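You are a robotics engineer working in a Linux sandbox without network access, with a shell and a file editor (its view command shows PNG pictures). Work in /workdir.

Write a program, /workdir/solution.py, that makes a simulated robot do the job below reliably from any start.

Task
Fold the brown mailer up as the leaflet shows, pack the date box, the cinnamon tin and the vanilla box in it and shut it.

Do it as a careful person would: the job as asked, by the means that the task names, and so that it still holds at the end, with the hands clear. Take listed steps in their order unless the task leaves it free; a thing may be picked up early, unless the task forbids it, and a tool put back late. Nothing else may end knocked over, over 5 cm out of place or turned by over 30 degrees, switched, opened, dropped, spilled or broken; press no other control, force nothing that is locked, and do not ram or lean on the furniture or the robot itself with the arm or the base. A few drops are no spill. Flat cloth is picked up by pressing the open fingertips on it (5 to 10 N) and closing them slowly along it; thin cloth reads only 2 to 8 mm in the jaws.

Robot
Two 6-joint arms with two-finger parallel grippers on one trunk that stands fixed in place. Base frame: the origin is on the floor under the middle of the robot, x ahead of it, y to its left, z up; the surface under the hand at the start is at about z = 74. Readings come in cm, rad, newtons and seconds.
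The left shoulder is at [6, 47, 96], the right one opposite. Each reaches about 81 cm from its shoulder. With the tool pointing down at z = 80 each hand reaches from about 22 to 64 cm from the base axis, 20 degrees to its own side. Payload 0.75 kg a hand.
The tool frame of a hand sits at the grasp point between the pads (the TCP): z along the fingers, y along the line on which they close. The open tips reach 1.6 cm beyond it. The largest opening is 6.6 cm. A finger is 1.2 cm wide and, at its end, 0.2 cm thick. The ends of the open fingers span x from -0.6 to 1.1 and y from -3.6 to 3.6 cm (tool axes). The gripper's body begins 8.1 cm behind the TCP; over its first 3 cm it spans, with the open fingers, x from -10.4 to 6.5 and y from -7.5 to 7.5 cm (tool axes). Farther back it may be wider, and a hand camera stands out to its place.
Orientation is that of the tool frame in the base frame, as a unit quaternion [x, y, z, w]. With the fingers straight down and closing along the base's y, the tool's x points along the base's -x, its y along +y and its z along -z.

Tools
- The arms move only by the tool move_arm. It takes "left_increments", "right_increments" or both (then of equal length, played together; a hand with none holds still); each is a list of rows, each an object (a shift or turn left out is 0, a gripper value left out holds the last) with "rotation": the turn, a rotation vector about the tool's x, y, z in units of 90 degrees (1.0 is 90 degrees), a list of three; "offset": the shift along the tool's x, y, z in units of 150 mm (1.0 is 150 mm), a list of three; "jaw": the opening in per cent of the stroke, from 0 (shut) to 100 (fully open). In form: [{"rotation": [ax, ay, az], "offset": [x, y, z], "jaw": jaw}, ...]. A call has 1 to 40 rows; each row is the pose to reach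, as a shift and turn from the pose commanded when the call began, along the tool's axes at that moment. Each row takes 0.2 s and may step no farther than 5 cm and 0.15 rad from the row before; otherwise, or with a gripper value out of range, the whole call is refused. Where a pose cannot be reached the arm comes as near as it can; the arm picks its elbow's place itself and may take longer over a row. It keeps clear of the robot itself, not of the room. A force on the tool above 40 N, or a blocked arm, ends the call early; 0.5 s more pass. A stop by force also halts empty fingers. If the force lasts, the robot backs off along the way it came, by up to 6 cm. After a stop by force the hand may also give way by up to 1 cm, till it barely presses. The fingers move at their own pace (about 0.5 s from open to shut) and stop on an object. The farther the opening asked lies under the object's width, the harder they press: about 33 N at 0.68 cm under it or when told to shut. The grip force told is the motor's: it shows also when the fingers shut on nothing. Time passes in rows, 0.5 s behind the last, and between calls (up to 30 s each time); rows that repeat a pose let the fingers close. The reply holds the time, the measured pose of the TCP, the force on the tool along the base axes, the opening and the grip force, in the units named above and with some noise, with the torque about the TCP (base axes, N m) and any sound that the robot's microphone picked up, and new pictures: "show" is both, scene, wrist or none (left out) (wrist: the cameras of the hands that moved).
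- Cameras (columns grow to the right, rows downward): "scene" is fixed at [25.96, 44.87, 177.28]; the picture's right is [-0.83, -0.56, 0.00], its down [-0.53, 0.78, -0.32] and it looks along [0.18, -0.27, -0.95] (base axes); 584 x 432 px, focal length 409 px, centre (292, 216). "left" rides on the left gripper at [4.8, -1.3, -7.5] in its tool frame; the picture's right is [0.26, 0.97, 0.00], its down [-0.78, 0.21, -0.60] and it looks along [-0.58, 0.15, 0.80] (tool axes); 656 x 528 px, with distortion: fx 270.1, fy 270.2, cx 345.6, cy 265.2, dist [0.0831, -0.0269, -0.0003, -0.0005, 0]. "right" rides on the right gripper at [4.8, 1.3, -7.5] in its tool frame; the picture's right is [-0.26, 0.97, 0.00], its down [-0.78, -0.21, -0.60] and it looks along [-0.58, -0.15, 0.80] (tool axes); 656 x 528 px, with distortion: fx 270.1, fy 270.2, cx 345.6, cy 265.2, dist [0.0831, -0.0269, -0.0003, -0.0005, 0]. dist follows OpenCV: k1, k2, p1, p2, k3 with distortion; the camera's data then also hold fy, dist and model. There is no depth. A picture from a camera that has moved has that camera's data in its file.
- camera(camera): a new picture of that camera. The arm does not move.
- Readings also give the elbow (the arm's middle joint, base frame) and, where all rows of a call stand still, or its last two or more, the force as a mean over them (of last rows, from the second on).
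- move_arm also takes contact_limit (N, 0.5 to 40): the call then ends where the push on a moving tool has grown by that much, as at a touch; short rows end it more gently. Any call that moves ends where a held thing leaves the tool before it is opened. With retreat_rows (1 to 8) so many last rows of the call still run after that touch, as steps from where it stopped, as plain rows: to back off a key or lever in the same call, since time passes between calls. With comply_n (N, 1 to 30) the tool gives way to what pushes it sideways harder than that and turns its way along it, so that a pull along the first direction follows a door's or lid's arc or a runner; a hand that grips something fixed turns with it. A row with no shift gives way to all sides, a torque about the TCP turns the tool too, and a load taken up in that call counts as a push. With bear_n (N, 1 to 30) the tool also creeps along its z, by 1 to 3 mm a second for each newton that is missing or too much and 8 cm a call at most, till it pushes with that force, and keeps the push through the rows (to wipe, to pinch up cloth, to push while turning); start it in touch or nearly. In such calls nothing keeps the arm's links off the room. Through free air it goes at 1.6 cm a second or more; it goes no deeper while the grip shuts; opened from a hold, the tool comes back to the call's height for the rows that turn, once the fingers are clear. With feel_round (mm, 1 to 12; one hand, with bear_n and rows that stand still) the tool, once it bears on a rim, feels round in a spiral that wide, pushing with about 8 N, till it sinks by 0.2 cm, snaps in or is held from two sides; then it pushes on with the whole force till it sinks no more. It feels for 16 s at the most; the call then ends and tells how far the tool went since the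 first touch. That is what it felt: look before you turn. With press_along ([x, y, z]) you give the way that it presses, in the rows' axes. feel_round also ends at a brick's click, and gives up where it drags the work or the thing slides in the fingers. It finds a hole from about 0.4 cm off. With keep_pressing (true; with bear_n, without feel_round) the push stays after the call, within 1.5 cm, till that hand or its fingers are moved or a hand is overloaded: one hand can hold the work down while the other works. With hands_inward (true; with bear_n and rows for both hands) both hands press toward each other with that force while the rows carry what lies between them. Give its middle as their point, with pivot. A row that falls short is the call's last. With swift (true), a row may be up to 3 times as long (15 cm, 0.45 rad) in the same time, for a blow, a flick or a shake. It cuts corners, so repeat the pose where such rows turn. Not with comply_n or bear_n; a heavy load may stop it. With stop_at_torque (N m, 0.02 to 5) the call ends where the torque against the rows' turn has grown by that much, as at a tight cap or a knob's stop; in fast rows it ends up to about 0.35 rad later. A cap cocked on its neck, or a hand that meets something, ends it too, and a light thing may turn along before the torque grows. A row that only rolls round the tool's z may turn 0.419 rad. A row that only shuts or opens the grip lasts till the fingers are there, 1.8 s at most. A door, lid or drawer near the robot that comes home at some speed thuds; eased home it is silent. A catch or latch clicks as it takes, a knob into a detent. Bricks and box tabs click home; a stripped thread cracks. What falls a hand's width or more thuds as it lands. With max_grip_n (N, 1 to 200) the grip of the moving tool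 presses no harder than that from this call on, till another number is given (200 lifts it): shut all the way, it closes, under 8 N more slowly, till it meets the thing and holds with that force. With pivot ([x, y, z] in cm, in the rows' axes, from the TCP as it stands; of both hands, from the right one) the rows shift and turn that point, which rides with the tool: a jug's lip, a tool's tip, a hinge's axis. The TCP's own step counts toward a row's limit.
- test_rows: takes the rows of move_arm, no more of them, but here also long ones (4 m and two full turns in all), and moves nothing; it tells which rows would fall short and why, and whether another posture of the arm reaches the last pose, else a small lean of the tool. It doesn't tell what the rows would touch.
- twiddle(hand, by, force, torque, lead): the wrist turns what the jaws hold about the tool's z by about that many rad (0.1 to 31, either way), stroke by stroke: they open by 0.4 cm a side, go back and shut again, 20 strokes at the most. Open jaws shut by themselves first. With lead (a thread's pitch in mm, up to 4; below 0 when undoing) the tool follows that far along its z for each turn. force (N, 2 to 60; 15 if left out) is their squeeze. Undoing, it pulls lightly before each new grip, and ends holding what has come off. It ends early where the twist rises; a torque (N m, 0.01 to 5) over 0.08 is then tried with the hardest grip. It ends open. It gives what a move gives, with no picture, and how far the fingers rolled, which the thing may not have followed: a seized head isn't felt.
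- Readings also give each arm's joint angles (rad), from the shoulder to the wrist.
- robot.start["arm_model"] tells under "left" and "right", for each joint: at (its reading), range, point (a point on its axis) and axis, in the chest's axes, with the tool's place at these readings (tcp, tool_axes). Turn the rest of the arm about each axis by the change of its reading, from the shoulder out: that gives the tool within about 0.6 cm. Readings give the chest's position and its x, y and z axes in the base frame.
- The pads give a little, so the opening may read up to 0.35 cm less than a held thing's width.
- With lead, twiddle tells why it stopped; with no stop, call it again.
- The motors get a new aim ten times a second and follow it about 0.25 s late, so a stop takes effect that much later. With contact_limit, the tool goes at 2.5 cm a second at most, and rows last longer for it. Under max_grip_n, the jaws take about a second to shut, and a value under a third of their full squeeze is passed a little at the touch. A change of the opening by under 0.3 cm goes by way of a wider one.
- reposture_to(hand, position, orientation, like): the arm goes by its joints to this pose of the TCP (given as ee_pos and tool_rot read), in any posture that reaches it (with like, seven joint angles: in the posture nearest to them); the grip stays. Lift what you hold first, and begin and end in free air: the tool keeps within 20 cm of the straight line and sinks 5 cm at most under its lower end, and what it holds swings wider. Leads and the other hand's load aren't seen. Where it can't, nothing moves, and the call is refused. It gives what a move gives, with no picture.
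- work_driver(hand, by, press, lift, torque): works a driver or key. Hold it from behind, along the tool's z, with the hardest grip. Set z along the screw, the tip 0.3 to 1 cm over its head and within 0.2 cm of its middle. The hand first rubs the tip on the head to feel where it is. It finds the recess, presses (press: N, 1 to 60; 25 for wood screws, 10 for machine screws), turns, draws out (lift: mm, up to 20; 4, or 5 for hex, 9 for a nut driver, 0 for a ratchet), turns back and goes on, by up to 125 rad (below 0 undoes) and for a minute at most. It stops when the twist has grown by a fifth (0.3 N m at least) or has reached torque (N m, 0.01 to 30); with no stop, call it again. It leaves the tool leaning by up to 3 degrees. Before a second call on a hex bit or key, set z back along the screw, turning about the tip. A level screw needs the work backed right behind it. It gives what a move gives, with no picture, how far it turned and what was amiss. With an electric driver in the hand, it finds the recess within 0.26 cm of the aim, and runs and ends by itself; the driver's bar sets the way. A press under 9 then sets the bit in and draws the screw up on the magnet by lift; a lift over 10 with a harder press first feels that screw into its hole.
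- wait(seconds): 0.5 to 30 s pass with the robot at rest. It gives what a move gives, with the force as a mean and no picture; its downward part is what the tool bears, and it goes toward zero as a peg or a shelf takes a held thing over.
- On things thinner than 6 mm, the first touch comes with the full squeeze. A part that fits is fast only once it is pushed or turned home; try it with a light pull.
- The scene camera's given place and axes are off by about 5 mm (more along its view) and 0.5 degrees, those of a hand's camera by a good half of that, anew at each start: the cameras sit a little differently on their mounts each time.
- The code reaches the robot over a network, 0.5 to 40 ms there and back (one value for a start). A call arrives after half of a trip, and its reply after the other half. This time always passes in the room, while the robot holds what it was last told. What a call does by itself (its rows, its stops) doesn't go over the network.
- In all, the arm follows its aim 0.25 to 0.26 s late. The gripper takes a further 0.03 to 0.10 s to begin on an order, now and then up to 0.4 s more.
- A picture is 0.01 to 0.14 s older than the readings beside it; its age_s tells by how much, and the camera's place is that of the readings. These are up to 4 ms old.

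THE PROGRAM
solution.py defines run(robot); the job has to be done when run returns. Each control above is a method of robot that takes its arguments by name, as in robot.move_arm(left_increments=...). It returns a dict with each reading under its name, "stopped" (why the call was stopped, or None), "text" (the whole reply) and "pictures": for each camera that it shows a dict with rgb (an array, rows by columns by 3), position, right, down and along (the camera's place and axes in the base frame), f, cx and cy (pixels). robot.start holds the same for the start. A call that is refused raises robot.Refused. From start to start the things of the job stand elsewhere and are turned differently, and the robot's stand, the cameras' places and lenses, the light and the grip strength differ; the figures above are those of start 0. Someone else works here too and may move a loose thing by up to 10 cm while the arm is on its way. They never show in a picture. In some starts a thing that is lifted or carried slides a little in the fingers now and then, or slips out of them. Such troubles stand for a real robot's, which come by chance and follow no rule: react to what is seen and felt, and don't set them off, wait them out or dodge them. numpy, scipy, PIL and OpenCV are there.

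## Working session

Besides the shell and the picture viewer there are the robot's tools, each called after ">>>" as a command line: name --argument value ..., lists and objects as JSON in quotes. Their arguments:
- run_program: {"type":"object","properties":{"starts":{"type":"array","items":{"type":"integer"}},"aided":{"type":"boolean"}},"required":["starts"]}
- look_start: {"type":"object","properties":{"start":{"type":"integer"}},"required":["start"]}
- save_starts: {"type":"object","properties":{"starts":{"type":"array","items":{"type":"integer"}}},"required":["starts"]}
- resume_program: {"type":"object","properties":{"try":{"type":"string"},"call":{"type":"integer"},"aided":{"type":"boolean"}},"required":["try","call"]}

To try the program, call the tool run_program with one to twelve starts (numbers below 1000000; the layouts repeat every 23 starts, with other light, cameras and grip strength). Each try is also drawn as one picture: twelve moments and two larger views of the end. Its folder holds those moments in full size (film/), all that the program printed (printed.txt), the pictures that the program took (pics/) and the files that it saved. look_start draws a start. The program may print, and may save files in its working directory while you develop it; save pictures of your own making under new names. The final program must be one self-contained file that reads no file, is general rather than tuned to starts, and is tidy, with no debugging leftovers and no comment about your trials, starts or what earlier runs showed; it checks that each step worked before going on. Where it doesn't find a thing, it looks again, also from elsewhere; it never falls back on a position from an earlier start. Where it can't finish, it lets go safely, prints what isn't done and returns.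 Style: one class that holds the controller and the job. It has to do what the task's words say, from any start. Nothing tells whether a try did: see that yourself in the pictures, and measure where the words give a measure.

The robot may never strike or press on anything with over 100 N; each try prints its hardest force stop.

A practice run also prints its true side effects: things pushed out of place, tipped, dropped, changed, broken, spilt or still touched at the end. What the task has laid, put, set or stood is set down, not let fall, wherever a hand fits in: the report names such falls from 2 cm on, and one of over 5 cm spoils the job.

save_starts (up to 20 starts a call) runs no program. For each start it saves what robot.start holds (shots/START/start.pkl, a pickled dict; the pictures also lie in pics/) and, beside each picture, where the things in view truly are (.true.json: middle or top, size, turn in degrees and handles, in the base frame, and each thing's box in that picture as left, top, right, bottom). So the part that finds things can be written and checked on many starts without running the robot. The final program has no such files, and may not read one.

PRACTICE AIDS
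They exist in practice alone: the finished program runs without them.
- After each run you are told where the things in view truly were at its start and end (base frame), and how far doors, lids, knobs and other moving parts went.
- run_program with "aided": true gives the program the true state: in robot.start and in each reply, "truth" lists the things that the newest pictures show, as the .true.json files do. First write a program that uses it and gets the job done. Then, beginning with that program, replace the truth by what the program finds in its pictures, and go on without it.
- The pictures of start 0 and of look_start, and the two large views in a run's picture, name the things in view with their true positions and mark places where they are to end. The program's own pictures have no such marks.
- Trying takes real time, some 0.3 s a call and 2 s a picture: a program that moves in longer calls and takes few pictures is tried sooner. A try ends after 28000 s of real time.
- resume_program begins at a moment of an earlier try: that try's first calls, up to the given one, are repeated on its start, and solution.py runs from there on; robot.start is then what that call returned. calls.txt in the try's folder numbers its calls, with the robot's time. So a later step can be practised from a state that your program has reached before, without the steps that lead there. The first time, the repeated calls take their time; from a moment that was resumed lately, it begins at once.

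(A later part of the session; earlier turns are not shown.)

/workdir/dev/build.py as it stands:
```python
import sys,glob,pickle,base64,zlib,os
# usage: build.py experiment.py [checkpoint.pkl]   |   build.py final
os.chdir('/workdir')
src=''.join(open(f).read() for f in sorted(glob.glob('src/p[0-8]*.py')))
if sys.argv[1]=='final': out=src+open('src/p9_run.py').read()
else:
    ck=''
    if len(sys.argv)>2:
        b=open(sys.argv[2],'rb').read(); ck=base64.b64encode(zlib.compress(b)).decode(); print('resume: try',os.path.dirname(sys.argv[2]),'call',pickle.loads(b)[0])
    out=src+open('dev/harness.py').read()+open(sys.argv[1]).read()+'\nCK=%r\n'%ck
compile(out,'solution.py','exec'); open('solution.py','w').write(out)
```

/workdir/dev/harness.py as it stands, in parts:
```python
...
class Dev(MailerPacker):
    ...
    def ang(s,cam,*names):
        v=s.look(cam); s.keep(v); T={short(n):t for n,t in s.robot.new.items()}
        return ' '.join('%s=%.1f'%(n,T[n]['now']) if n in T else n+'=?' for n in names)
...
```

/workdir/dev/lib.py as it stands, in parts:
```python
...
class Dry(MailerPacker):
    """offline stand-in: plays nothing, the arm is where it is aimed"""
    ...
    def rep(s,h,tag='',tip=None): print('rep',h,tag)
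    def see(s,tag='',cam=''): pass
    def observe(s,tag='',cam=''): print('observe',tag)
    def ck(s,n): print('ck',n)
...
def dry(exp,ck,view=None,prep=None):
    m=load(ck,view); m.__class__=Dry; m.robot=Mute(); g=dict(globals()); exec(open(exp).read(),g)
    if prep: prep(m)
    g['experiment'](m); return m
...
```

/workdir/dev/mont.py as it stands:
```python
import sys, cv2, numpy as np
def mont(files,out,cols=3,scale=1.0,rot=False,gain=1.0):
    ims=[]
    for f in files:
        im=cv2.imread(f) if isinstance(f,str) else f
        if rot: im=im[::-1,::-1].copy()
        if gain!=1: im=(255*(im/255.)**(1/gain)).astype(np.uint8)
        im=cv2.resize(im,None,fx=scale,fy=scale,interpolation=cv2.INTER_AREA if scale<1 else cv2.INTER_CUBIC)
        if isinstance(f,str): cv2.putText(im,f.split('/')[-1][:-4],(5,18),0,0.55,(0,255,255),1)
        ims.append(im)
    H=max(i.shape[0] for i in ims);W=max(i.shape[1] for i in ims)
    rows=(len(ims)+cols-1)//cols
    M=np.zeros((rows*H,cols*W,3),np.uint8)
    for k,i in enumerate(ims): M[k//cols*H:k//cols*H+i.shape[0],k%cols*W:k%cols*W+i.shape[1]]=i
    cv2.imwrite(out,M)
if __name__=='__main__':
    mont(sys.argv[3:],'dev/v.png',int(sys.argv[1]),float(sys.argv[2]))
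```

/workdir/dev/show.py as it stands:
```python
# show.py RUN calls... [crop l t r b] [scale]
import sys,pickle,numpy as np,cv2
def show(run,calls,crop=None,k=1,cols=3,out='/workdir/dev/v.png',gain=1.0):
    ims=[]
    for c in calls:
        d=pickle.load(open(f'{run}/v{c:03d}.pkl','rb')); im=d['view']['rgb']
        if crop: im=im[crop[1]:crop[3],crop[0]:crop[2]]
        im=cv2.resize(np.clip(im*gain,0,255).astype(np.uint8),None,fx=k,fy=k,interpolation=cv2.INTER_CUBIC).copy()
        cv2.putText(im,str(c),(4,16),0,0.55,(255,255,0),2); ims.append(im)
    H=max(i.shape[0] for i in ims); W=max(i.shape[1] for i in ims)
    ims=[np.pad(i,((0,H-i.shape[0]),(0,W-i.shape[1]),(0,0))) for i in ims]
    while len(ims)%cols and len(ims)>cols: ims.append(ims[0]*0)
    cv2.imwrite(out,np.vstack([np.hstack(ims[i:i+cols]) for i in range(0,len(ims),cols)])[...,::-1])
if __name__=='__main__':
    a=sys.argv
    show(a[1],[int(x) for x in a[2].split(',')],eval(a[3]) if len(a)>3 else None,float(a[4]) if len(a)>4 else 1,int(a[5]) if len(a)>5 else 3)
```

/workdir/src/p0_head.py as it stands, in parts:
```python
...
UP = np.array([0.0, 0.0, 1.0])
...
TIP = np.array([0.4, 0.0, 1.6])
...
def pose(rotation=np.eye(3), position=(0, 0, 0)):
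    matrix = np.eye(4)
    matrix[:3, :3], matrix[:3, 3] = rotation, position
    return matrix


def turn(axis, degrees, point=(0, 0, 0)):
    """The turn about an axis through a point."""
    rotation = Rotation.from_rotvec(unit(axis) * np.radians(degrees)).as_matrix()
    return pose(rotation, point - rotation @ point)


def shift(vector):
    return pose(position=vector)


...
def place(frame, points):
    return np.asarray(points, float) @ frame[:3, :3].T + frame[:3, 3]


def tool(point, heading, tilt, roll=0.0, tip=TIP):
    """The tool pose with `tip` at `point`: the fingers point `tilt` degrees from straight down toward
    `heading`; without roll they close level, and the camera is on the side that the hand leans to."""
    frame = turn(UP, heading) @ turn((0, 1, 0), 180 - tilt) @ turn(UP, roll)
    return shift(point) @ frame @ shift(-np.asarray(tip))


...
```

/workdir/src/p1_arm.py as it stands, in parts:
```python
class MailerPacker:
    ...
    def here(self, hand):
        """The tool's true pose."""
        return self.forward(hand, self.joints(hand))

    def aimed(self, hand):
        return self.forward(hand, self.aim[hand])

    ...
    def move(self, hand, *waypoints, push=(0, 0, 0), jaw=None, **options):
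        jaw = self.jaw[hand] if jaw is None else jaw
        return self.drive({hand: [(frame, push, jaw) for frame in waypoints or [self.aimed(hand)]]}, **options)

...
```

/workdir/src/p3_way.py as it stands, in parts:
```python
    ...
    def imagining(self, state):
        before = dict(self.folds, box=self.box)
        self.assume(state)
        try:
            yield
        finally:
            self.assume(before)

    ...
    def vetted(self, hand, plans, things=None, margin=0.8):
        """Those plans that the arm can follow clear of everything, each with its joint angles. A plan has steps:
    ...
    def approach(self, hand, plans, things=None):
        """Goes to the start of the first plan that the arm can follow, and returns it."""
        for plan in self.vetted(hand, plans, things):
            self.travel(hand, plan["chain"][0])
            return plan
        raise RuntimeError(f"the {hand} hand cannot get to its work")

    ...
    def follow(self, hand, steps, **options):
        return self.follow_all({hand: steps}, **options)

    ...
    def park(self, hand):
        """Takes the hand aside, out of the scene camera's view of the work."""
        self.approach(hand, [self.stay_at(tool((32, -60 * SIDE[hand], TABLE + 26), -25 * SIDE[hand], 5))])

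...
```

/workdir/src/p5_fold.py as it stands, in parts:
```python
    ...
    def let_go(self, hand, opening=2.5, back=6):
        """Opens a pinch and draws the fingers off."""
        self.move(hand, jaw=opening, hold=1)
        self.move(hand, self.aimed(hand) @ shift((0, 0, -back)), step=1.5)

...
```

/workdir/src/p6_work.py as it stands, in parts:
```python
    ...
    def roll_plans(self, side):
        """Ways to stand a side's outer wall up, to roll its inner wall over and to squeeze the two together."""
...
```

>>> resume_program --try "runs/041_start1" --call 169 --aided true

```text
start 1: the program ran to its end; ended at 310 s after 52 calls; force stops 0; side effects: kit box front is still touched; picture: runs/042_start1/film.png
truly, at the start (base frame, cm): brown mailer middle [34.6, 19.7, 74.1], turned -80.0 degrees; date box middle [52.7, -15.7, 76.4], turned 149.0 degrees; brown mailer inside top [35.0, 19.8, 74.3], turned -80.0 degrees; cinnamon tin middle [48.8, -23.3, 76.4], turned 153.0 degrees; vanilla box middle [45.2, -30.1, 76.4], turned 156.0 degrees; brown mailer right inner wall middle [38.5, -1.8, 74.1], turned to 0.0 degrees (shut 90.0, open 0.0); brown mailer right wall top middle [37.8, 2.0, 74.1], turned to 0.0 degrees (shut 90.0, open 0.0); brown mailer right outer wall middle [37.1, 6.0, 74.1], turned to -0.0 degrees (shut 90.0, open 0.0); brown mailer front wall middle [25.0, 18.0, 74.1], turned to 0.0 degrees (shut 90.0, open 0.0); brown mailer right front ear middle [27.4, 5.4, 74.1], turned to -0.0 degrees (shut 90.0, open 0.0); goods board middle [49.0, -22.8, 74.8], turned 152.0 degrees; brown mailer back wall middle [44.2, 21.5, 74.1], turned to -0.0 degrees (shut 90.0, open 0.0); brown mailer right back ear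 middle [46.4, 8.9, 74.1], turned to 0.0 degrees (shut 90.0, open 0.0); brown mailer left front ear middle [22.8, 30.5, 74.1], turned to -0.0 degrees (shut 90.0, open 0.0); brown mailer left outer wall middle [32.1, 33.5, 74.1], turned to 0.0 degrees (shut 90.0, open 0.0); brown mailer left back ear middle [41.8, 34.0, 74.1], turned to 0.0 degrees (shut 90.0, open 0.0)
truly, at the end (base frame, cm): brown mailer middle [39.0, 21.3, 74.2], turned -91.0 degrees; date box middle [52.7, -15.7, 76.4], turned 149.0 degrees; brown mailer inside top [39.4, 21.3, 74.3], turned -91.0 degrees; cinnamon tin middle [48.8, -23.3, 76.4], turned 153.0 degrees; vanilla box middle [45.2, -30.1, 76.4], turned 156.0 degrees; brown mailer right front ear middle [32.6, 8.7, 77.7], turned to 0.7 degrees (shut 90.0, open 0.0); brown mailer front wall middle [32.9, 21.5, 77.8], turned to 90.3 degrees (shut 90.0, open 0.0); brown mailer right outer wall middle [38.6, 7.3, 74.2], turned to 0.5 degrees (shut 90.0, open 0.0); brown mailer right back ear middle [45.8, 8.5, 77.6], turned to -15.5 degrees (shut 90.0, open 0.0); brown mailer back wall middle [45.4, 21.1, 77.8], turned to 85.3 degrees (shut 90.0, open 0.0); brown mailer right lid wing middle [46.0, 9.2, 87.4], turned to 1.0 degrees (shut 90.0, open 0.0); brown mailer right inner wall middle [38.4, -0.6, 74.2], turned to -0.3 degrees (shut 90.0, open 0.0); brown mailer lid middle [46.4, 21.1, 87.4], turned to -1.5 degrees (shut 90.0, open 0.0); brown mailer left front ear middle [35.9, 31.4, 77.7], turned to 89.3 degrees (shut 90.0, open 0.0); brown mailer left inner wall middle [39.3, 33.2, 82.7], turned to 36.4 degrees (shut 90.0, open 0.0); brown mailer left outer wall middle [39.3, 33.9, 77.0], turned to 51.1 degrees (shut 90.0,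 open 0.0)
truly, parts that move: brown mailer right inner wall turns from 90 (shut) to 0 (open) degrees: 0 at the start, -0.4 to 0 on the way, -0.3 at the end; brown mailer right wall top turns from 90 (shut) to 0 (open) degrees: 0 at the start, -0.4 to 0 on the way, -0.3 at the end; brown mailer right outer wall turns from 90 (shut) to 0 (open) degrees: -0 at the start, -0 to 0.6 on the way, 0.5 at the end; brown mailer front wall turns from 90 (shut) to 0 (open) degrees: 0 at the start, 0 to 91.3 on the way, 90.3 at the end; brown mailer right front ear turns from 90 (shut) to 0 (open) degrees: -0 at the start, -0 to 0.8 on the way, 0.7 at the end; brown mailer back wall turns from 90 (shut) to 0 (open) degrees: -0 at the start, -0 to 89.8 on the way, 85.3 at the end; brown mailer right back ear turns from 90 (shut) to 0 (open) degrees: 0 at the start, -15.5 to 0 on the way, -15.5 at the end; brown mailer left front ear turns from 90 (shut) to 0 (open) degrees: -0 at the start, -0 to 163.8 on the way, 89.3 at the end
4.5   -1.03  12.79] err [ 0.34 -0.03  0.11] F [-1.86 -1.74 -0.  ] w 6.59
   [195]  back=83 front=91 Lbackear=90 Lfrontear=98 Linner=5 Lwing=16 Louter=88 Ltop=5 Rbackear=-16 | box off [-0.  0. -0.] [ 0. -0.  0.]
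== ck stood call 195 t=289
   [198] roll 30 l tip [-9.51 -0.99 10.38] err [-0.1   0.01  0.04] F [-2.34 -2.85  2.6 ] w 6.58
   [199]  back=83 front=91 Lfrontear=98 Linner=14 Lwing=16 Louter=90 Ltop=46 Rbackear=-16 | box off [-0.  0. -0.] [-0. -0.  0.]
   [200] roll 40 l tip [-8.83 -1.11  8.81] err [-0.06 -0.11 -0.01] F [-0.5  -0.21  1.9 ] w 6.61
   [201]  back=83 front=91 Lfrontear=98 Linner=13 Lwing=16 Louter=90 Ltop=66 Rbackear=-16 | box off [-0.1  0.  -0. ] [ 0. -0.  0.]
   [202] roll 50 l tip [-8.75 -1.12  7.06] err [-0.09 -0.12 -0.14] F [-0.41  0.49  3.5 ] w 6.57
   [203]  back=83 front=91 Lfrontear=98 Linner=19 Lwing=16 Louter=90 Ltop=80 Rbackear=-16 | box off [-0.1  0.  -0. ] [ 0. -0.  0.]
   [204] roll 60 l tip [-8.68 -1.11  5.59] err [ 0.04 -0.11 -0.05] F [ 0.01 -0.5   4.1 ] w 5.82
   [205]  back=84 front=90 Lfrontear=98 Linner=29 Lwing=16 Louter=90 Ltop=89 Rbackear=-16 | box off [-0.1  0.  -0. ] [0. 0. 0.]
   [206] roll 70 l tip [-8.65 -0.98  4.49] err [0.23 0.02 0.16] F [1.2  0.13 3.3 ] w 4.35
   [207]  back=85 front=90 Lfrontear=95 Linner=41 Lwing=16 Louter=89 Ltop=92 Rbackear=-16 | box off [-0.1  0.  -0. ] [ 0. -0.  0.]
   [208] roll 80 l tip [-9.31 -0.85  3.63] err [-0.08  0.15  0.23] F [-0.18 -0.71  5.3 ] w 2.59
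   [209]  back=86 front=90 Lfrontear=94 Linner=60 Lwing=13 Louter=90 Ltop=97 lid=-3 Rbackear=-16 | box off [-0.1  0.  -0. ] [ 0. -0.  0.]
   [210] roll 90 l tip [-9.64 -0.84  3.58] err [0.34 0.16 0.61] F [-0.97 -5.63 19.7 ] w 2.02
   [211]  back=86 front=90 Lfrontear=90 Linner=68 Lwing=13 Louter=89 Ltop=96 lid=-2 Rbackear=-16 | box off [-0.1  0.  -0. ] [ 0. -0.  0.]
   [212] shut l tip [-9.63 -0.82  3.58] err [0.35 0.18 0.61] F [-1.04 -7.03 21.  ] w 2.02
   [213]  back=86 front=90 Lfrontear=90 Linner=68 Lwing=13 Louter=89 Ltop=95 lid=-2 Rbackear=-16 | box off [-0.1  0.  -0. ] [ 0. -0.  0.]
   [214]  back=86 front=90 Lfrontear=90 Linner=68 Lwing=13 Louter=89 Ltop=95 lid=-2 Rbackear=-16 | box off [-0.1  0.  -0. ] [ 0. -0.  0.]
== ck squeezed call 214 t=303
   [217]  back=85 front=90 Lfrontear=89 Linner=38 Lwing=13 Louter=56 Ltop=58 Rbackear=-16 | box off [-0.1  0.  -0. ] [ 0. -0.  0.]
   [221] after back=85 front=90 Lfrontear=89 Linner=36 Louter=51 Rbackear=-16 | box off [-0.1  0.   0. ] [-0.  0.  0.]
== ck rolled call 221 t=310
```

```bash
cd /workdir; head -14 runs/042_start1/printed.txt; python3 dev/show.py runs/042_start1 203,207,209,213 "(0,60,656,528)" 1.0 2
```

```text
   [174] lifted back=82 front=75 Lbackear=90 Lfrontear=98 Rbackear=-14 | box off [ 0.2 -0.1 -0.1] [-15.   1.   0.]
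   [177] under l tip [-21.21  -2.49   5.48] err [-0.38  0.01 -0.42] F [-2.36  0.25 -2.55] w 6.6
   [178]  front=74 Lbackear=90 Lfrontear=98 Linner=6 Lwing=16 Louter=10 Ltop=7 Rbackear=-14 | box off [-0.   0.   0.1] [-1.  0. -0.]
   [180] lowered front=91 Lbackear=90 Lfrontear=98 Linner=8 Lwing=16 Louter=18 Ltop=8 Rbackear=-16 | box off [ 0.8  0.1 -0. ] [-0. -0. -1.]
   [181] 45 l tip [-16.85  -2.53  10.76] err [-0.32 -0.03 -0.26] F [-2.43  2.07 -1.41] w 6.6
   [182]  front=91 Lbackear=90 Lfrontear=98 Linner=7 Lwing=16 Louter=36 Ltop=8 Rbackear=-16 | box off [ 0.8  0.2 -0. ] [-0. -0. -1.]
   [183] 85 l tip [-8.2  -2.46 12.49] err [-0.1   0.04  0.02] F [-1.37 -2.11  1.21] w 6.6
   [184]  back=83 front=91 Lbackear=90 Linner=6 Lwing=16 Louter=77 Rbackear=-16 | box off [ 0.8  0.1 -0. ] [-0. -0. -0.]
   [185]  back=83 front=91 Lbackear=90 Lfrontear=98 Linner=6 Lwing=16 Louter=77 Ltop=6 Rbackear=-16 | box off [ 0.8  0.1 -0. ] [-0. -0. -1.]
== ck raised call 185 t=268
   [190] sprung back=83 front=91 Lbackear=90 Lfrontear=98 Louter=42 Rbackear=-16 | box off [ 0.7  0.2 -0. ] [-0. -0. -1.]
== ck sprung call 190 t=281
   [194] up l tip [-14.5   -1.03  12.79] err [ 0.34 -0.03  0.11] F [-1.86 -1.74 -0.  ] w 6.59
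   [195]  back=83 front=91 Lbackear=90 Lfrontear=98 Linner=5 Lwing=16 Louter=88 Ltop=5 Rbackear=-16 | box off [-0.  0. -0.] [ 0. -0.  0.]
```

View /workdir/dev/v.png

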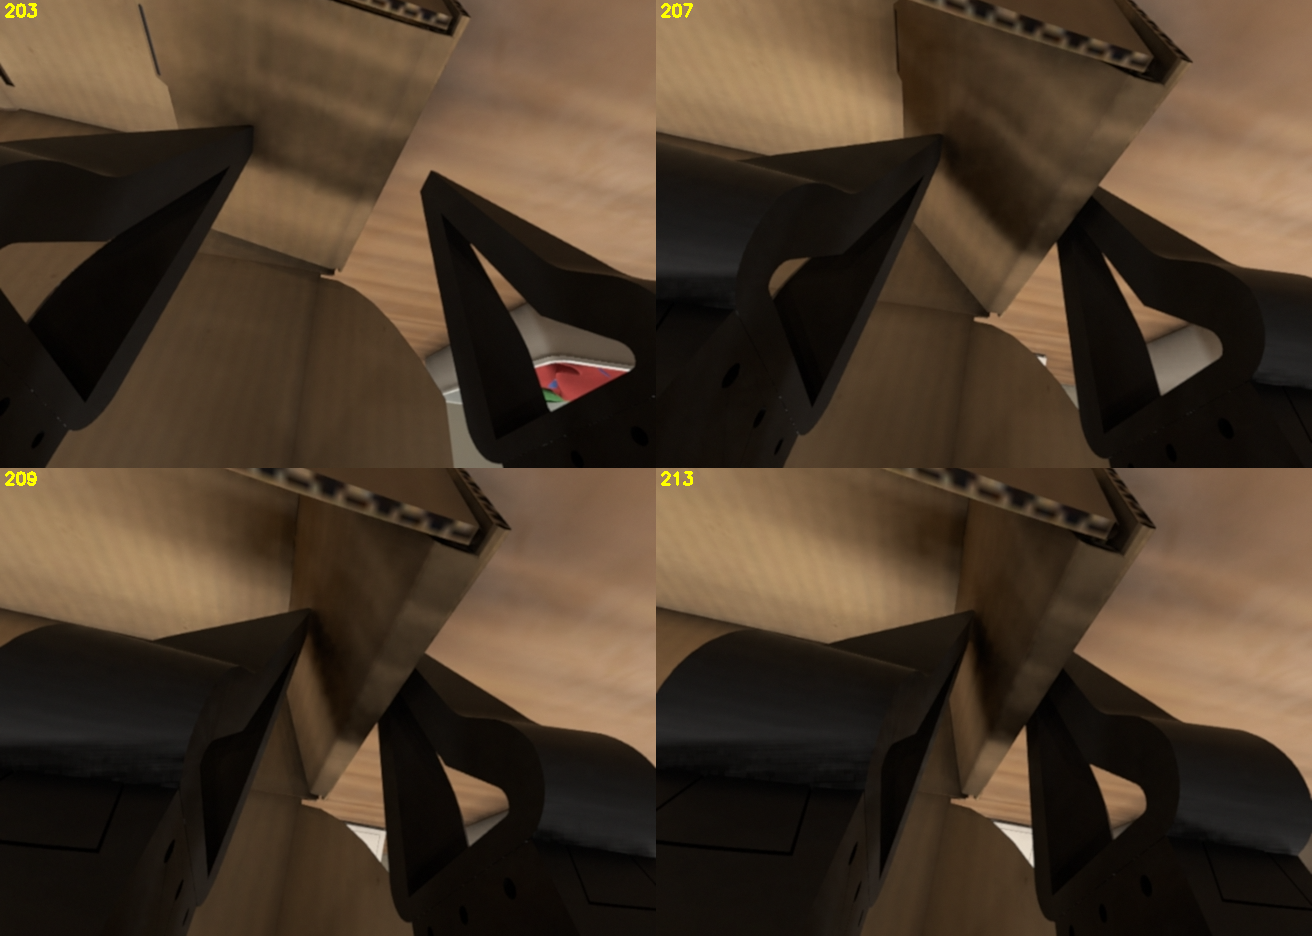

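```bash
cd /workdir/dev; cat > e19.py <<'EOF'
def experiment(m):
    h='left'
    with m.imagining({'left outer':42,'left top':3,'left inner':3}): P=next(m.vetted(h,m.roll_plans(h),margin=-0.5))
    S=P['steps']; R=m.box[:3,:3]; u,v=R[:,0],R[:,1]
    def tell(t): m.rep(h,t); print('      ',m.ang(h,'Louter','Ltop','Linner','Lfrontear','Lbackear'),'grip',m.reply['left_gripper_force'])
    m.follow(h,S[7:14],step=0.8,hold=1); tell('70'); m.ck('r70')
    def at(z,jaw,lean=0):
        F=pose(S[13][0][:3,:3],place(m.box,(-10.47,-1,z))); s=np.sign(F[:3,1]@u)
        F=turn(v,-lean,F[:3,3])@F
        return F@shift(-TIP+(0,s*jaw/2,0))
    m.move(h,at(3.4,3.0),jaw=3.0,step=0.5,hold=1); tell('3.0')
    m.move(h,at(3.5,2.0),jaw=2.0,step=0.4,hold=1); tell('2.0')
    m.move(h,at(3.6,1.5),jaw=0,step=0.4,hold=3); tell('A shut')
    for lean in (6,12):
        m.move(h,at(3.6,1.3,lean),jaw=0,step=0.4,hold=2); tell('B lean %d'%lean)
    if m.reply['left_width']>1.25:
        m.move(h,at(3.4,3.2),jaw=3.2,step=0.5,hold=1); m.move(h,at(1.3,3.2),jaw=3.2,step=0.5,hold=1); tell('deep')
        m.move(h,at(1.4,2.0),jaw=0,step=0.5,hold=3); tell('C shut')
        for lean in (5,10):
            m.move(h,at(1.4,1.3,lean),jaw=0,step=0.4,hold=2); tell('D lean %d'%lean)
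    m.ck('squeezed')
    m.let_go(h,4,8); m.see('',h); m.park(h); m.observe('after'); m.ck('rolled')
EOF
cat >> lib.py <<'EOF'
Dry.ang=lambda s,*a:''
EOF
python3 -c "
from lib import *
m=dry('e19.py','../runs/042_start1/ck_stood.pkl')" | tail -3;  cd ..; python3 dev/build.py dev/e19.py runs/042_start1/ck_stood.pkl
```

```text
ck squeezed
observe after
ck rolled
resume: try runs/042_start1 call 195
```

>>> resume_program --try "runs/042_start1" --call 195 --aided true

```text
start 1: the program ran to its end; ended at 307 s after 17 calls; force stops 0; side effects: kit box front is still touched; picture: runs/043_start1/film.png
truly, at the start (base frame, cm): brown mailer middle [34.6, 19.7, 74.1], turned -80.0 degrees; date box middle [52.7, -15.7, 76.4], turned 149.0 degrees; brown mailer inside top [35.0, 19.8, 74.3], turned -80.0 degrees; cinnamon tin middle [48.8, -23.3, 76.4], turned 153.0 degrees; vanilla box middle [45.2, -30.1, 76.4], turned 156.0 degrees; brown mailer right inner wall middle [38.5, -1.8, 74.1], turned to 0.0 degrees (shut 90.0, open 0.0); brown mailer right wall top middle [37.8, 2.0, 74.1], turned to 0.0 degrees (shut 90.0, open 0.0); brown mailer right outer wall middle [37.1, 6.0, 74.1], turned to -0.0 degrees (shut 90.0, open 0.0); brown mailer front wall middle [25.0, 18.0, 74.1], turned to 0.0 degrees (shut 90.0, open 0.0); brown mailer right front ear middle [27.4, 5.4, 74.1], turned to -0.0 degrees (shut 90.0, open 0.0); goods board middle [49.0, -22.8, 74.8], turned 152.0 degrees; brown mailer back wall middle [44.2, 21.5, 74.1], turned to -0.0 degrees (shut 90.0, open 0.0); brown mailer right back ear middle [46.4, 8.9, 74.1], turned to 0.0 degrees (shut 90.0, open 0.0); brown mailer left front ear middle [22.8, 30.5,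 74.1], turned to -0.0 degrees (shut 90.0, open 0.0); brown mailer left outer wall middle [32.1, 33.5, 74.1], turned to 0.0 degrees (shut 90.0, open 0.0); brown mailer left back ear middle [41.8, 34.0, 74.1], turned to 0.0 degrees (shut 90.0, open 0.0)
truly, at the end (base frame, cm): brown mailer middle [38.9, 21.3, 74.2], turned -91.0 degrees; date box middle [52.7, -15.7, 76.4], turned 149.0 degrees; brown mailer inside top [39.3, 21.3, 74.3], turned -91.0 degrees; cinnamon tin middle [48.8, -23.3, 76.4], turned 153.0 degrees; vanilla box middle [45.2, -30.1, 76.4], turned 156.0 degrees; brown mailer right front ear middle [32.6, 8.7, 77.7], turned to 0.7 degrees (shut 90.0, open 0.0); brown mailer front wall middle [32.8, 21.5, 77.8], turned to 90.4 degrees (shut 90.0, open 0.0); brown mailer right outer wall middle [38.6, 7.3, 74.2], turned to 0.5 degrees (shut 90.0, open 0.0); brown mailer right wall top middle [38.5, 3.3, 74.2], turned to -0.3 degrees (shut 90.0, open 0.0); brown mailer right back ear middle [46.0, 8.5, 77.5], turned to -15.5 degrees (shut 90.0, open 0.0); brown mailer back wall middle [45.6, 21.2, 77.8], turned to 82.8 degrees (shut 90.0, open 0.0); brown mailer right lid wing middle [46.6, 9.2, 87.3], turned to 1.0 degrees (shut 90.0, open 0.0); brown mailer right inner wall middle [38.5, -0.6, 74.2], turned to -0.3 degrees (shut 90.0, open 0.0); brown mailer lid middle [46.9, 21.2, 87.3], turned to -1.5 degrees (shut 90.0, open 0.0); brown mailer left front ear middle [35.8, 31.4, 77.6], turned to 89.6 degrees (shut 90.0, open 0.0); brown mailer left inner wall middle [39.2, 32.7, 81.6], turned to 60.0 degrees (shut 90.0, open 0.0)
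truly, parts that move: brown mailer right inner wall turns from 90 (shut) to 0 (open) degrees: 0 at the start, -0.4 to 0 on the way, -0.3 at the end; brown mailer right wall top turns from 90 (shut) to 0 (open) degrees: 0 at the start, -0.4 to 0 on the way, -0.3 at the end; brown mailer right outer wall turns from 90 (shut) to 0 (open) degrees: -0 at the start, -0 to 0.5 on the way, 0.5 at the end; brown mailer front wall turns from 90 (shut) to 0 (open) degrees: 0 at the start, 0 to 91.3 on the way, 90.4 at the end; brown mailer right front ear turns from 90 (shut) to 0 (open) degrees: -0 at the start, -0 to 0.8 on the way, 0.7 at the end; brown mailer back wall turns from 90 (shut) to 0 (open) degrees: -0 at the start, -0 to 85.3 on the way, 82.8 at the end; brown mailer right back ear turns from 90 (shut) to 0 (open) degrees: 0 at the start, -15.5 to 0 on the way, -15.5 at the end; brown mailer left front ear turns from 90 (shut) to 0 (open) degrees: -0 at the start, -0 to 97.8 on the way, 89.6 at the end
   [196] 70 l tip [-8.75 -0.83  4.41] err [0.14 0.17 0.13] F [1.48 0.93 3.5 ] w 4.33
       Louter=88.4 Ltop=90.4 Linner=45.3 Lfrontear=94.7 Lbackear=? grip 0.8
== ck r70 call 197 t=294
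   [198] 3.0 l tip [-9.06 -0.75  3.63] err [-0.09  0.25  0.23] F [-0.72  0.68  6.6 ] w 3.0
       Louter=90.4 Ltop=94.6 Linner=56.8 Lfrontear=95.1 Lbackear=? grip 2.2
   [200] 2.0 l tip [-9.54 -0.76  3.6 ] err [-0.07  0.24  0.1 ] F [1.4  4.53 1.2 ] w 2.08
       Louter=89.6 Ltop=93.9 Linner=69.3 Lfrontear=92.0 Lbackear=? grip 5.2
   [202] A shut l tip [-9.58 -0.79  3.64] err [0.14 0.21 0.04] F [ 1.24  2.73 -1.4 ] w 1.97
       Louter=89.3 Ltop=92.6 Linner=71.5 Lfrontear=90.8 Lbackear=? grip 23.9
   [204] B lean 6 l tip [-9.99 -0.81  3.78] err [-0.17  0.19  0.11] F [0.15 2.4  0.5 ] w 1.2
       Louter=89.6 Ltop=71.4 Linner=103.1 Lfrontear=89.6 Lbackear=? grip 24.1
   [206] B lean 12 l tip [-9.95 -0.84  3.82] err [-0.12  0.16  0.09] F [ 0.74  2.62 -0.1 ] w 1.21
       Louter=89.9 Ltop=63.1 Linner=113.3 Lfrontear=89.6 Lbackear=? grip 27.2
== ck squeezed call 207 t=302
   [210]  back=83 front=90 Lfrontear=90 Linner=60 Lwing=12 Louter=51 Ltop=51 Rbackear=-16 | box off [-0.1 -0.   0. ] [-0.  0.  0.]
   [212] after back=83 front=90 Lfrontear=90 Linner=60 Rbackear=-16 | box off [-0.1 -0.  -0. ] [-0.  0.  0.]
== ck rolled call 212 t=307
```

```bash
cd /workdir/dev; cat > e20.py <<'EOF'
def experiment(m):
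    h='left'; R=m.box[:3,:3]; u,v=R[:,0],R[:,1]; F0=m.aimed(h)
    def tell(t):
        y=R.T@m.here(h)[:3,2]
        m.rep(h,t); print('      ',m.ang(h,'Louter','Ltop','Linner','Lfrontear','Lbackear'),'grip',m.reply['left_gripper_force'],'lean %.1f'%np.degrees(np.arcsin(y[0])))
    def at(z,jaw,lean=0):
        F=pose(F0[:3,:3],place(m.box,(-10.47,-1,z))); s=np.sign(F[:3,1]@u)
        F=turn(v,-lean,F[:3,3])@F
        return F@shift(-TIP+(0,s*jaw/2,0))
    m.move(h,at(3.4,3.0),jaw=3.0,step=0.5); m.move(h,at(3.5,2.0),jaw=2.0,step=0.4); m.move(h,at(3.6,1.5),jaw=0,step=0.4,hold=3)
    for lean in (3,6,3,0,-3,-6,0,5,0,-5):
        m.move(h,at(3.6,1.1,lean),jaw=0,step=0.4,hold=2); tell('lean %d'%lean)
    m.ck('squeezed')
    m.move(h,at(3.6,1.1,0),jaw=0,step=0.4,hold=2)
    m.move(h,jaw=2.5,hold=3); tell('open')
    m.let_go(h,4,8); m.see('',h); m.park(h); m.observe('after'); m.ck('rolled')
EOF
cd ..; python3 dev/build.py dev/e20.py runs/043_start1/ck_r70.pkl
```

```text
resume: try runs/043_start1 call 197
```

>>> resume_program --try "runs/043_start1" --call 197 --aided true

```text
start 1: the program ran to its end; ended at 320 s after 33 calls; force stops 0; side effects: kit box front is still touched; picture: runs/044_start1/film.png
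truly, at the start (base frame, cm): brown mailer middle [34.6, 19.7, 74.1], turned -80.0 degrees; date box middle [52.7, -15.7, 76.4], turned 149.0 degrees; brown mailer inside top [35.0, 19.8, 74.3], turned -80.0 degrees; cinnamon tin middle [48.8, -23.3, 76.4], turned 153.0 degrees; vanilla box middle [45.2, -30.1, 76.4], turned 156.0 degrees; brown mailer right inner wall middle [38.5, -1.8, 74.1], turned to 0.0 degrees (shut 90.0, open 0.0); brown mailer right wall top middle [37.8, 2.0, 74.1], turned to 0.0 degrees (shut 90.0, open 0.0); brown mailer right outer wall middle [37.1, 6.0, 74.1], turned to -0.0 degrees (shut 90.0, open 0.0); brown mailer front wall middle [25.0, 18.0, 74.1], turned to 0.0 degrees (shut 90.0, open 0.0); brown mailer right front ear middle [27.4, 5.4, 74.1], turned to -0.0 degrees (shut 90.0, open 0.0); goods board middle [49.0, -22.8, 74.8], turned 152.0 degrees; brown mailer back wall middle [44.2, 21.5, 74.1], turned to -0.0 degrees (shut 90.0, open 0.0); brown mailer right back ear middle [46.4, 8.9, 74.1], turned to 0.0 degrees (shut 90.0, open 0.0); brown mailer left front ear middle [22.8, 30.5, 74.1], turned to -0.0 degrees (shut 90.0, open 0.0); brown mailer left outer wall middle [32.1, 33.5, 74.1], turned to 0.0 degrees (shut 90.0, open 0.0); brown mailer left back ear middle [41.8, 34.0, 74.1], turned to 0.0 degrees (shut 90.0, open 0.0)
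truly, at the end (base frame, cm): brown mailer middle [38.9, 21.4, 74.2], turned -91.0 degrees; date box middle [52.7, -15.7, 76.4], turned 149.0 degrees; brown mailer inside top [39.3, 21.4, 74.3], turned -91.0 degrees; cinnamon tin middle [48.8, -23.3, 76.4], turned 153.0 degrees; vanilla box middle [45.2, -30.1, 76.4], turned 156.0 degrees; brown mailer right front ear middle [32.6, 8.7, 77.7], turned to 0.7 degrees (shut 90.0, open 0.0); brown mailer front wall middle [32.8, 21.5, 77.8], turned to 90.4 degrees (shut 90.0, open 0.0); brown mailer right outer wall middle [38.7, 7.4, 74.2], turned to 0.5 degrees (shut 90.0, open 0.0); brown mailer right wall top middle [38.6, 3.4, 74.2], turned to -0.3 degrees (shut 90.0, open 0.0); brown mailer right back ear middle [46.0, 8.6, 77.6], turned to -15.5 degrees (shut 90.0, open 0.0); brown mailer back wall middle [45.5, 21.2, 77.8], turned to 83.4 degrees (shut 90.0, open 0.0); brown mailer right lid wing middle [46.5, 9.3, 87.4], turned to 1.0 degrees (shut 90.0, open 0.0); brown mailer right inner wall middle [38.5, -0.5, 74.2], turned to -0.3 degrees (shut 90.0, open 0.0); brown mailer lid middle [46.8, 21.2, 87.3], turned to -1.6 degrees (shut 90.0, open 0.0); brown mailer left front ear middle [35.8, 31.4, 77.6], turned to 89.6 degrees (shut 90.0, open 0.0); brown mailer left inner wall middle [39.1, 31.0, 78.1], turned to 109.4 degrees (shut 90.0, open 0.0)
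truly, parts that move: brown mailer right inner wall turns from 90 (shut) to 0 (open) degrees: 0 at the start, -0.3 to 0 on the way, -0.3 at the end; brown mailer right wall top turns from 90 (shut) to 0 (open) degrees: 0 at the start, -0.3 to 0 on the way, -0.3 at the end; brown mailer right outer wall turns from 90 (shut) to 0 (open) degrees: -0 at the start, -0 to 0.5 on the way, 0.5 at the end; brown mailer front wall turns from 90 (shut) to 0 (open) degrees: 0 at the start, 0 to 90.7 on the way, 90.4 at the end; brown mailer right front ear turns from 90 (shut) to 0 (open) degrees: -0 at the start, -0 to 0.7 on the way, 0.7 at the end; brown mailer back wall turns from 90 (shut) to 0 (open) degrees: -0 at the start, -0 to 85.3 on the way, 83.4 at the end; brown mailer right back ear turns from 90 (shut) to 0 (open) degrees: 0 at the start, -15.5 to 0 on the way, -15.5 at the end; brown mailer left front ear turns from 90 (shut) to 0 (open) degrees: -0 at the start, -0 to 97.8 on the way, 89.6 at the end
   [201] lean 3 l tip [-9.93 -0.87  3.71] err [-0.01  0.13  0.09] F [-0.26  2.59  0.4 ] w 1.32
       Louter=89.4 Ltop=74.0 Linner=98.5 Lfrontear=89.5 Lbackear=? grip 23.1 lean 3.1
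   [203] lean 6 l tip [-10.07  -0.85   3.76] err [-0.14  0.15  0.1 ] F [-0.67  2.89  0.1 ] w 0.96
       Louter=89.9 Ltop=69.3 Linner=109.4 Lfrontear=89.6 Lbackear=? grip 27.0 lean 5.7
   [205] lean 3 l tip [-10.1   -0.87   3.74] err [-0.18  0.13  0.11] F [-3.14 -2.67  4.6 ] w 0.9
       Louter=89.9 Ltop=69.3 Linner=109.6 Lfrontear=89.6 Lbackear=? grip 27.2 lean 2.8
   [207] lean 0 l tip [-10.19  -0.87   3.69] err [-0.27  0.13  0.09] F [-2.9  -4.37  4.2 ] w 0.85
       Louter=90.1 Ltop=69.0 Linner=111.0 Lfrontear=89.7 Lbackear=? grip 26.8 lean -0.2
   [209] lean -3 l tip [-10.15  -0.84   3.7 ] err [-0.23  0.16  0.13] F [-4.93 -3.21  4.8 ] w 0.88
       Louter=90.3 Ltop=73.0 Linner=107.1 Lfrontear=89.9 Lbackear=? grip 27.6 lean -3.3
   [211] lean -6 l tip [-10.19  -0.8    3.68] err [-0.26  0.2   0.14] F [-4.01 -4.09  6.7 ] w 0.9
       Louter=90.3 Ltop=76.6 Linner=103.6 Lfrontear=89.9 Lbackear=? grip 26.7 lean -5.9
   [213] lean 0 l tip [-10.14  -0.81   3.7 ] err [-0.22  0.19  0.1 ] F [-0.84  1.78  4.3 ] w 0.85
       Louter=90.2 Ltop=70.1 Linner=109.9 Lfrontear=89.8 Lbackear=? grip 27.1 lean -0.2
   [215] lean 5 l tip [-10.1   -0.81   3.71] err [-0.18  0.19  0.06] F [-0.84  1.68  3.1 ] w 0.85
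       Louter=90.2 Ltop=64.2 Linner=115.6 Lfrontear=89.8 Lbackear=? grip 27.1 lean 4.7
   [217] lean 0 l tip [-10.19  -0.86   3.72] err [-0.27  0.14  0.12] F [-2.96 -1.77  2.7 ] w 0.84
       Louter=90.0 Ltop=69.9 Linner=110.1 Lfrontear=89.6 Lbackear=? grip 26.8 lean -0.0
   [219] lean -5 l tip [-10.19  -0.82   3.68] err [-0.27  0.18  0.13] F [-3.12 -3.57  3.2 ] w 0.89
       Louter=90.3 Ltop=75.7 Linner=104.5 Lfrontear=89.9 Lbackear=? grip 26.8 lean -4.9
== ck squeezed call 220 t=311
   [222] open l tip [-10.21  -0.82   3.72] err [-0.29  0.18  0.12] F [ 0.57  1.21 -1.  ] w 2.53
       Louter=89.9 Ltop=69.3 Linner=109.5 Lfrontear=89.6 Lbackear=? grip 0.0 lean -0.1
   [226]  back=83 front=90 Lfrontear=90 Linner=110 Lwing=13 Louter=90 Ltop=69 lid=-2 Rbackear=-16 | box off [-0.2 -0.   0. ] [-0. -0.  1.]
   [230] after back=83 front=90 Lfrontear=90 Linner=109 lid=-2 Rbackear=-16 | box off [-0.2 -0.   0. ] [ 0. -0.  1.]
== ck rolled call 230 t=320
```

```bash
cd /workdir/dev; grep -il "click" ../runs/044_start1/*.txt; cat > e21.py <<'EOF'
def experiment(m):
    h='left'; R=m.box[:3,:3]; u,v=R[:,0],R[:,1]
    def tell(t):
        tx=m.reply['text']; m.rep(h,t); print('      ',m.ang(h,'Louter','Ltop','Linner','Lfrontear','Lbackear'),[k for k in m.reply if 'sound' in k]); return tx
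    plans=[{'steps':[(m.box@tool((-9.0,-2,z),hd,55,roll,TIP),0,{}) for z in (13,8.2,7.4)],'touch':['left outer','left top','left inner','left front ear','left back ear']} for hd in (20,35) for roll in (180,0)]
    P=m.approach(h,plans); m.move(h,jaw=0); m.move(h,P['path'][1]); m.move(h,P['path'][2],step=0.4,hold=1); tell('touch')
    for f in (5,10,16,23,30):
        m.move(h,push=-f*UP,hold=2); tx=tell('press %d'%f)
    print(tx)
    m.move(h); m.move(h,P['path'][0]); tell('off'); m.see('',h); m.park(h); m.observe('after'); m.ck('seated')
EOF
python3 -c "
from lib import *
Dry.ang=lambda s,*a:''
m=dry('e21.py','../runs/044_start1/ck_rolled.pkl')" | tail -2; cd ..; python3 dev/build.py dev/e21.py runs/044_start1/ck_rolled.pkl
```

```text
observe after
ck seated
resume: try runs/044_start1 call 230
```

>>> resume_program --try "runs/044_start1" --call 230 --aided true

```text
start 1: the program ran to its end; ended at 337 s after 23 calls; force stops 1, the hardest at 40 N; side effects: kit box front is still touched; picture: runs/045_start1/film.png
truly, at the start (base frame, cm): brown mailer middle [34.6, 19.7, 74.1], turned -80.0 degrees; date box middle [52.7, -15.7, 76.4], turned 149.0 degrees; brown mailer inside top [35.0, 19.8, 74.3], turned -80.0 degrees; cinnamon tin middle [48.8, -23.3, 76.4], turned 153.0 degrees; vanilla box middle [45.2, -30.1, 76.4], turned 156.0 degrees; brown mailer right inner wall middle [38.5, -1.8, 74.1], turned to 0.0 degrees (shut 90.0, open 0.0); brown mailer right wall top middle [37.8, 2.0, 74.1], turned to 0.0 degrees (shut 90.0, open 0.0); brown mailer right outer wall middle [37.1, 6.0, 74.1], turned to -0.0 degrees (shut 90.0, open 0.0); brown mailer front wall middle [25.0, 18.0, 74.1], turned to 0.0 degrees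 (shut 90.0, open 0.0); brown mailer right front ear middle [27.4, 5.4, 74.1], turned to -0.0 degrees (shut 90.0, open 0.0); goods board middle [49.0, -22.8, 74.8], turned 152.0 degrees; brown mailer back wall middle [44.2, 21.5, 74.1], turned to -0.0 degrees (shut 90.0, open 0.0); brown mailer right back ear middle [46.4, 8.9, 74.1], turned to 0.0 degrees (shut 90.0, open 0.0); brown mailer left front ear middle [22.8, 30.5, 74.1], turned to -0.0 degrees (shut 90.0, open 0.0); brown mailer left outer wall middle [32.1, 33.5, 74.1], turned to 0.0 degrees (shut 90.0, open 0.0); brown mailer left back ear middle [41.8, 34.0, 74.1], turned to 0.0 degrees (shut 90.0, open 0.0)
truly, at the end (base frame, cm): brown mailer middle [39.3, 21.3, 74.2], turned -92.0 degrees; date box middle [52.7, -15.7, 76.4], turned 149.0 degrees; brown mailer inside top [39.7, 21.3, 74.3], turned -92.0 degrees; cinnamon tin middle [48.8, -23.3, 76.4], turned 153.0 degrees; vanilla box middle [45.2, -30.1, 76.4], turned 156.0 degrees; brown mailer right front ear middle [32.7, 8.7, 77.7], turned to 0.7 degrees (shut 90.0, open 0.0); brown mailer front wall middle [33.1, 21.5, 77.8], turned to 89.2 degrees (shut 90.0, open 0.0); brown mailer right outer wall middle [38.8, 7.3, 74.2], turned to 0.3 degrees (shut 90.0, open 0.0); brown mailer right wall top middle [38.7, 3.3, 74.2], turned to -0.3 degrees (shut 90.0, open 0.0); brown mailer right back ear middle [46.1, 8.4, 77.6], turned to -15.6 degrees (shut 90.0, open 0.0); brown mailer back wall middle [45.8, 21.1, 77.8], turned to 83.5 degrees (shut 90.0, open 0.0); brown mailer right lid wing middle [46.6, 9.1, 87.4], turned to 1.0 degrees (shut 90.0, open 0.0); brown mailer right inner wall middle [38.5, -0.6, 74.2], turned to -0.3 degrees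 (shut 90.0, open 0.0); brown mailer lid middle [47.1, 21.0, 87.3], turned to -1.2 degrees (shut 90.0, open 0.0); brown mailer left front ear middle [36.2, 31.4, 77.7], turned to 89.5 degrees (shut 90.0, open 0.0); brown mailer left inner wall middle [39.7, 32.5, 81.5], turned to 62.5 degrees (shut 90.0, open 0.0)
truly, parts that move: brown mailer right inner wall turns from 90 (shut) to 0 (open) degrees: 0 at the start, -0.3 to 0 on the way, -0.3 at the end; brown mailer right wall top turns from 90 (shut) to 0 (open) degrees: 0 at the start, -0.3 to 0 on the way, -0.3 at the end; brown mailer right outer wall turns from 90 (shut) to 0 (open) degrees: -0 at the start, -0 to 0.5 on the way, 0.3 at the end; brown mailer front wall turns from 90 (shut) to 0 (open) degrees: 0 at the start, 0 to 90.7 on the way, 89.2 at the end; brown mailer right front ear turns from 90 (shut) to 0 (open) degrees: -0 at the start, -0 to 0.7 on the way, 0.7 at the end; brown mailer back wall turns from 90 (shut) to 0 (open) degrees: -0 at the start, -0 to 85.3 on the way, 83.5 at the end; brown mailer right back ear turns from 90 (shut) to 0 (open) degrees: 0 at the start, -15.6 to 0 on the way, -15.6 at the end; brown mailer left front ear turns from 90 (shut) to 0 (open) degrees: -0 at the start, -0 to 97.8 on the way, 89.5 at the end
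90.8 []
   [237] press 5 l tip [-8.86 -1.93  8.04] err [0.14 0.07 0.64] F [-6.88 -9.   18.8 ] w 0.01
       Louter=90.4 Ltop=69.1 Linner=109.4 Lfrontear=90.9 Lbackear=90.8 []
   [239] press 10 l tip [-8.86 -1.85  8.07] err [0.14 0.15 0.67] F [-7.19 -7.7  23.3 ] w 0.01
       Louter=90.4 Ltop=69.2 Linner=109.3 Lfrontear=90.9 Lbackear=90.8 []
   [241] press 16 l tip [-8.86 -1.88  8.04] err [0.14 0.12 0.64] F [-5.49 -7.38 29.9 ] w 0.01
       Louter=90.4 Ltop=69.3 Linner=109.2 Lfrontear=90.9 Lbackear=90.7 []
   [243] press 23 l tip [-8.87 -1.83  8.05] err [0.13 0.17 0.65] F [-4.87 -8.98 36.5 ] w 0.01
       Louter=90.4 Ltop=69.4 Linner=109.0 Lfrontear=90.9 Lbackear=90.6 []
   [245] STOPPED stopped in row 3 (left hand): the force on the tool passed its limit at 40 N (the readings are from after the stop); the commanded pose is now the measured one
   [245] press 30 l tip [-8.65 -1.96  8.11] err [0. 0. 0.] F [-0.29 -0.4   3.8 ] w 0.01
       Louter=89.0 Ltop=66.0 Linner=66.5 Lfrontear=89.5 Lbackear=89.5 []
clock: 332.4
left_ee_pos: [36.31, 31.85, 82.39]
left_tool_rot: [0.728, -0.504, 0.377, 0.271]
left_wrist_force: [-0.4, 0.3, 3.8]
left_mean force: [-6.47, 5.39, 39.68]
left_wrist_torque: [0.02, 0.03, -0.02]
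left_width: 0.01
left_gripper_force: 0.8
left_joint angles: [-0.014, 0.34, 0.0, 2.489, 1.67, 0.899, 0.398]
left_elbow: [21.25, 46.95, 122.02]
right_ee_pos: [32.94, 13.78, 80.57]
right_tool_rot: [-0.642, 0.703, 0.229, 0.202]
right_wrist_force: [-0.4, -2.7, 0.4]
right_mean force: [0.5, -1.64, 19.58]
right_wrist_torque: [0.2, -0.14, -0.13]
right_width: 0.24
right_gripper_force: 26.7
right_joint angles: [1.066, 0.979, 0.0, 0.965, 0.466, 0.698, -0.7]
right_elbow: [19.38, -22.4, 107.86]
left joints allow a turn about the tool's z of: [3.316, -2.618]
chest position: [-0.03, -0.0, 96.0]
chest axes: [[1.0, 0.0, 0.0001], [0.0, 1.0, 0.0], [-0.0001, 0.0, 1.0]]
stops so far: 1, the hardest at 40 N
stopped in row 3 (left hand): the force on the tool passed its limit at 40 N (the readings are from after the stop); the commanded pose is now the measured one
   [248] off l tip [-8.98 -1.77 13.19] err [0.02 0.23 0.19] F [ 0.  -0.2 -1.4] w 0.0
       Louter=51.6 Ltop=50.2 Linner=62.6 Lfrontear=89.5 Lbackear=85.3 []
   [250]  front=89 Lbackear=85 Lfrontear=90 Linner=63 Lwing=13 Louter=52 Ltop=50 Rbackear=-16 | box off [0.1 0.4 0. ] [-0. -0. -1.]
   [253] after back=84 front=89 Lfrontear=90 Linner=62 Rbackear=-16 | box off [0.1 0.3 0. ] [-0.  0. -1.]
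== ck seated call 253 t=337
```

```bash
cd /workdir; python3 dev/show.py runs/044_start1 222,226 "(0,0,656,528)" 1.0 2; cp dev/v.png dev/v1.png; python3 dev/show.py runs/042_start1 199,201,203,205 "(60,0,260,200)" 3.3 2
```

```text
Traceback (most recent call last):
  File "/workdir/dev/show.py", line 16, in <module>
    show(a[1],[int(x) for x in a[2].split(',')],eval(a[3]) if len(a)>3 else None,float(a[4]) if len(a)>4 else 1,int(a[5]) if len(a)>5 else 3)
    ~~~~^^^^^^^^^^^^^^^^^^^^^^^^^^^^^^^^^^^^^^^^^^^^^^^^^^^^^^^^^^^^^^^^^^^^^^^^^^^^^^^^^^^^^^^^^^^^^^^^^^^^^^^^^^^^^^^^^^^^^^^^^^^^^^^^^^^^^
  File "/workdir/dev/show.py", line 6, in show
    d=pickle.load(open(f'{run}/v{c:03d}.pkl','rb')); im=d['view']['rgb']
                  ~~~~^^^^^^^^^^^^^^^^^^^^^^^^^^^^
FileNotFoundError: [Errno 2] No such file or directory: 'runs/044_start1/v222.pkl'
```

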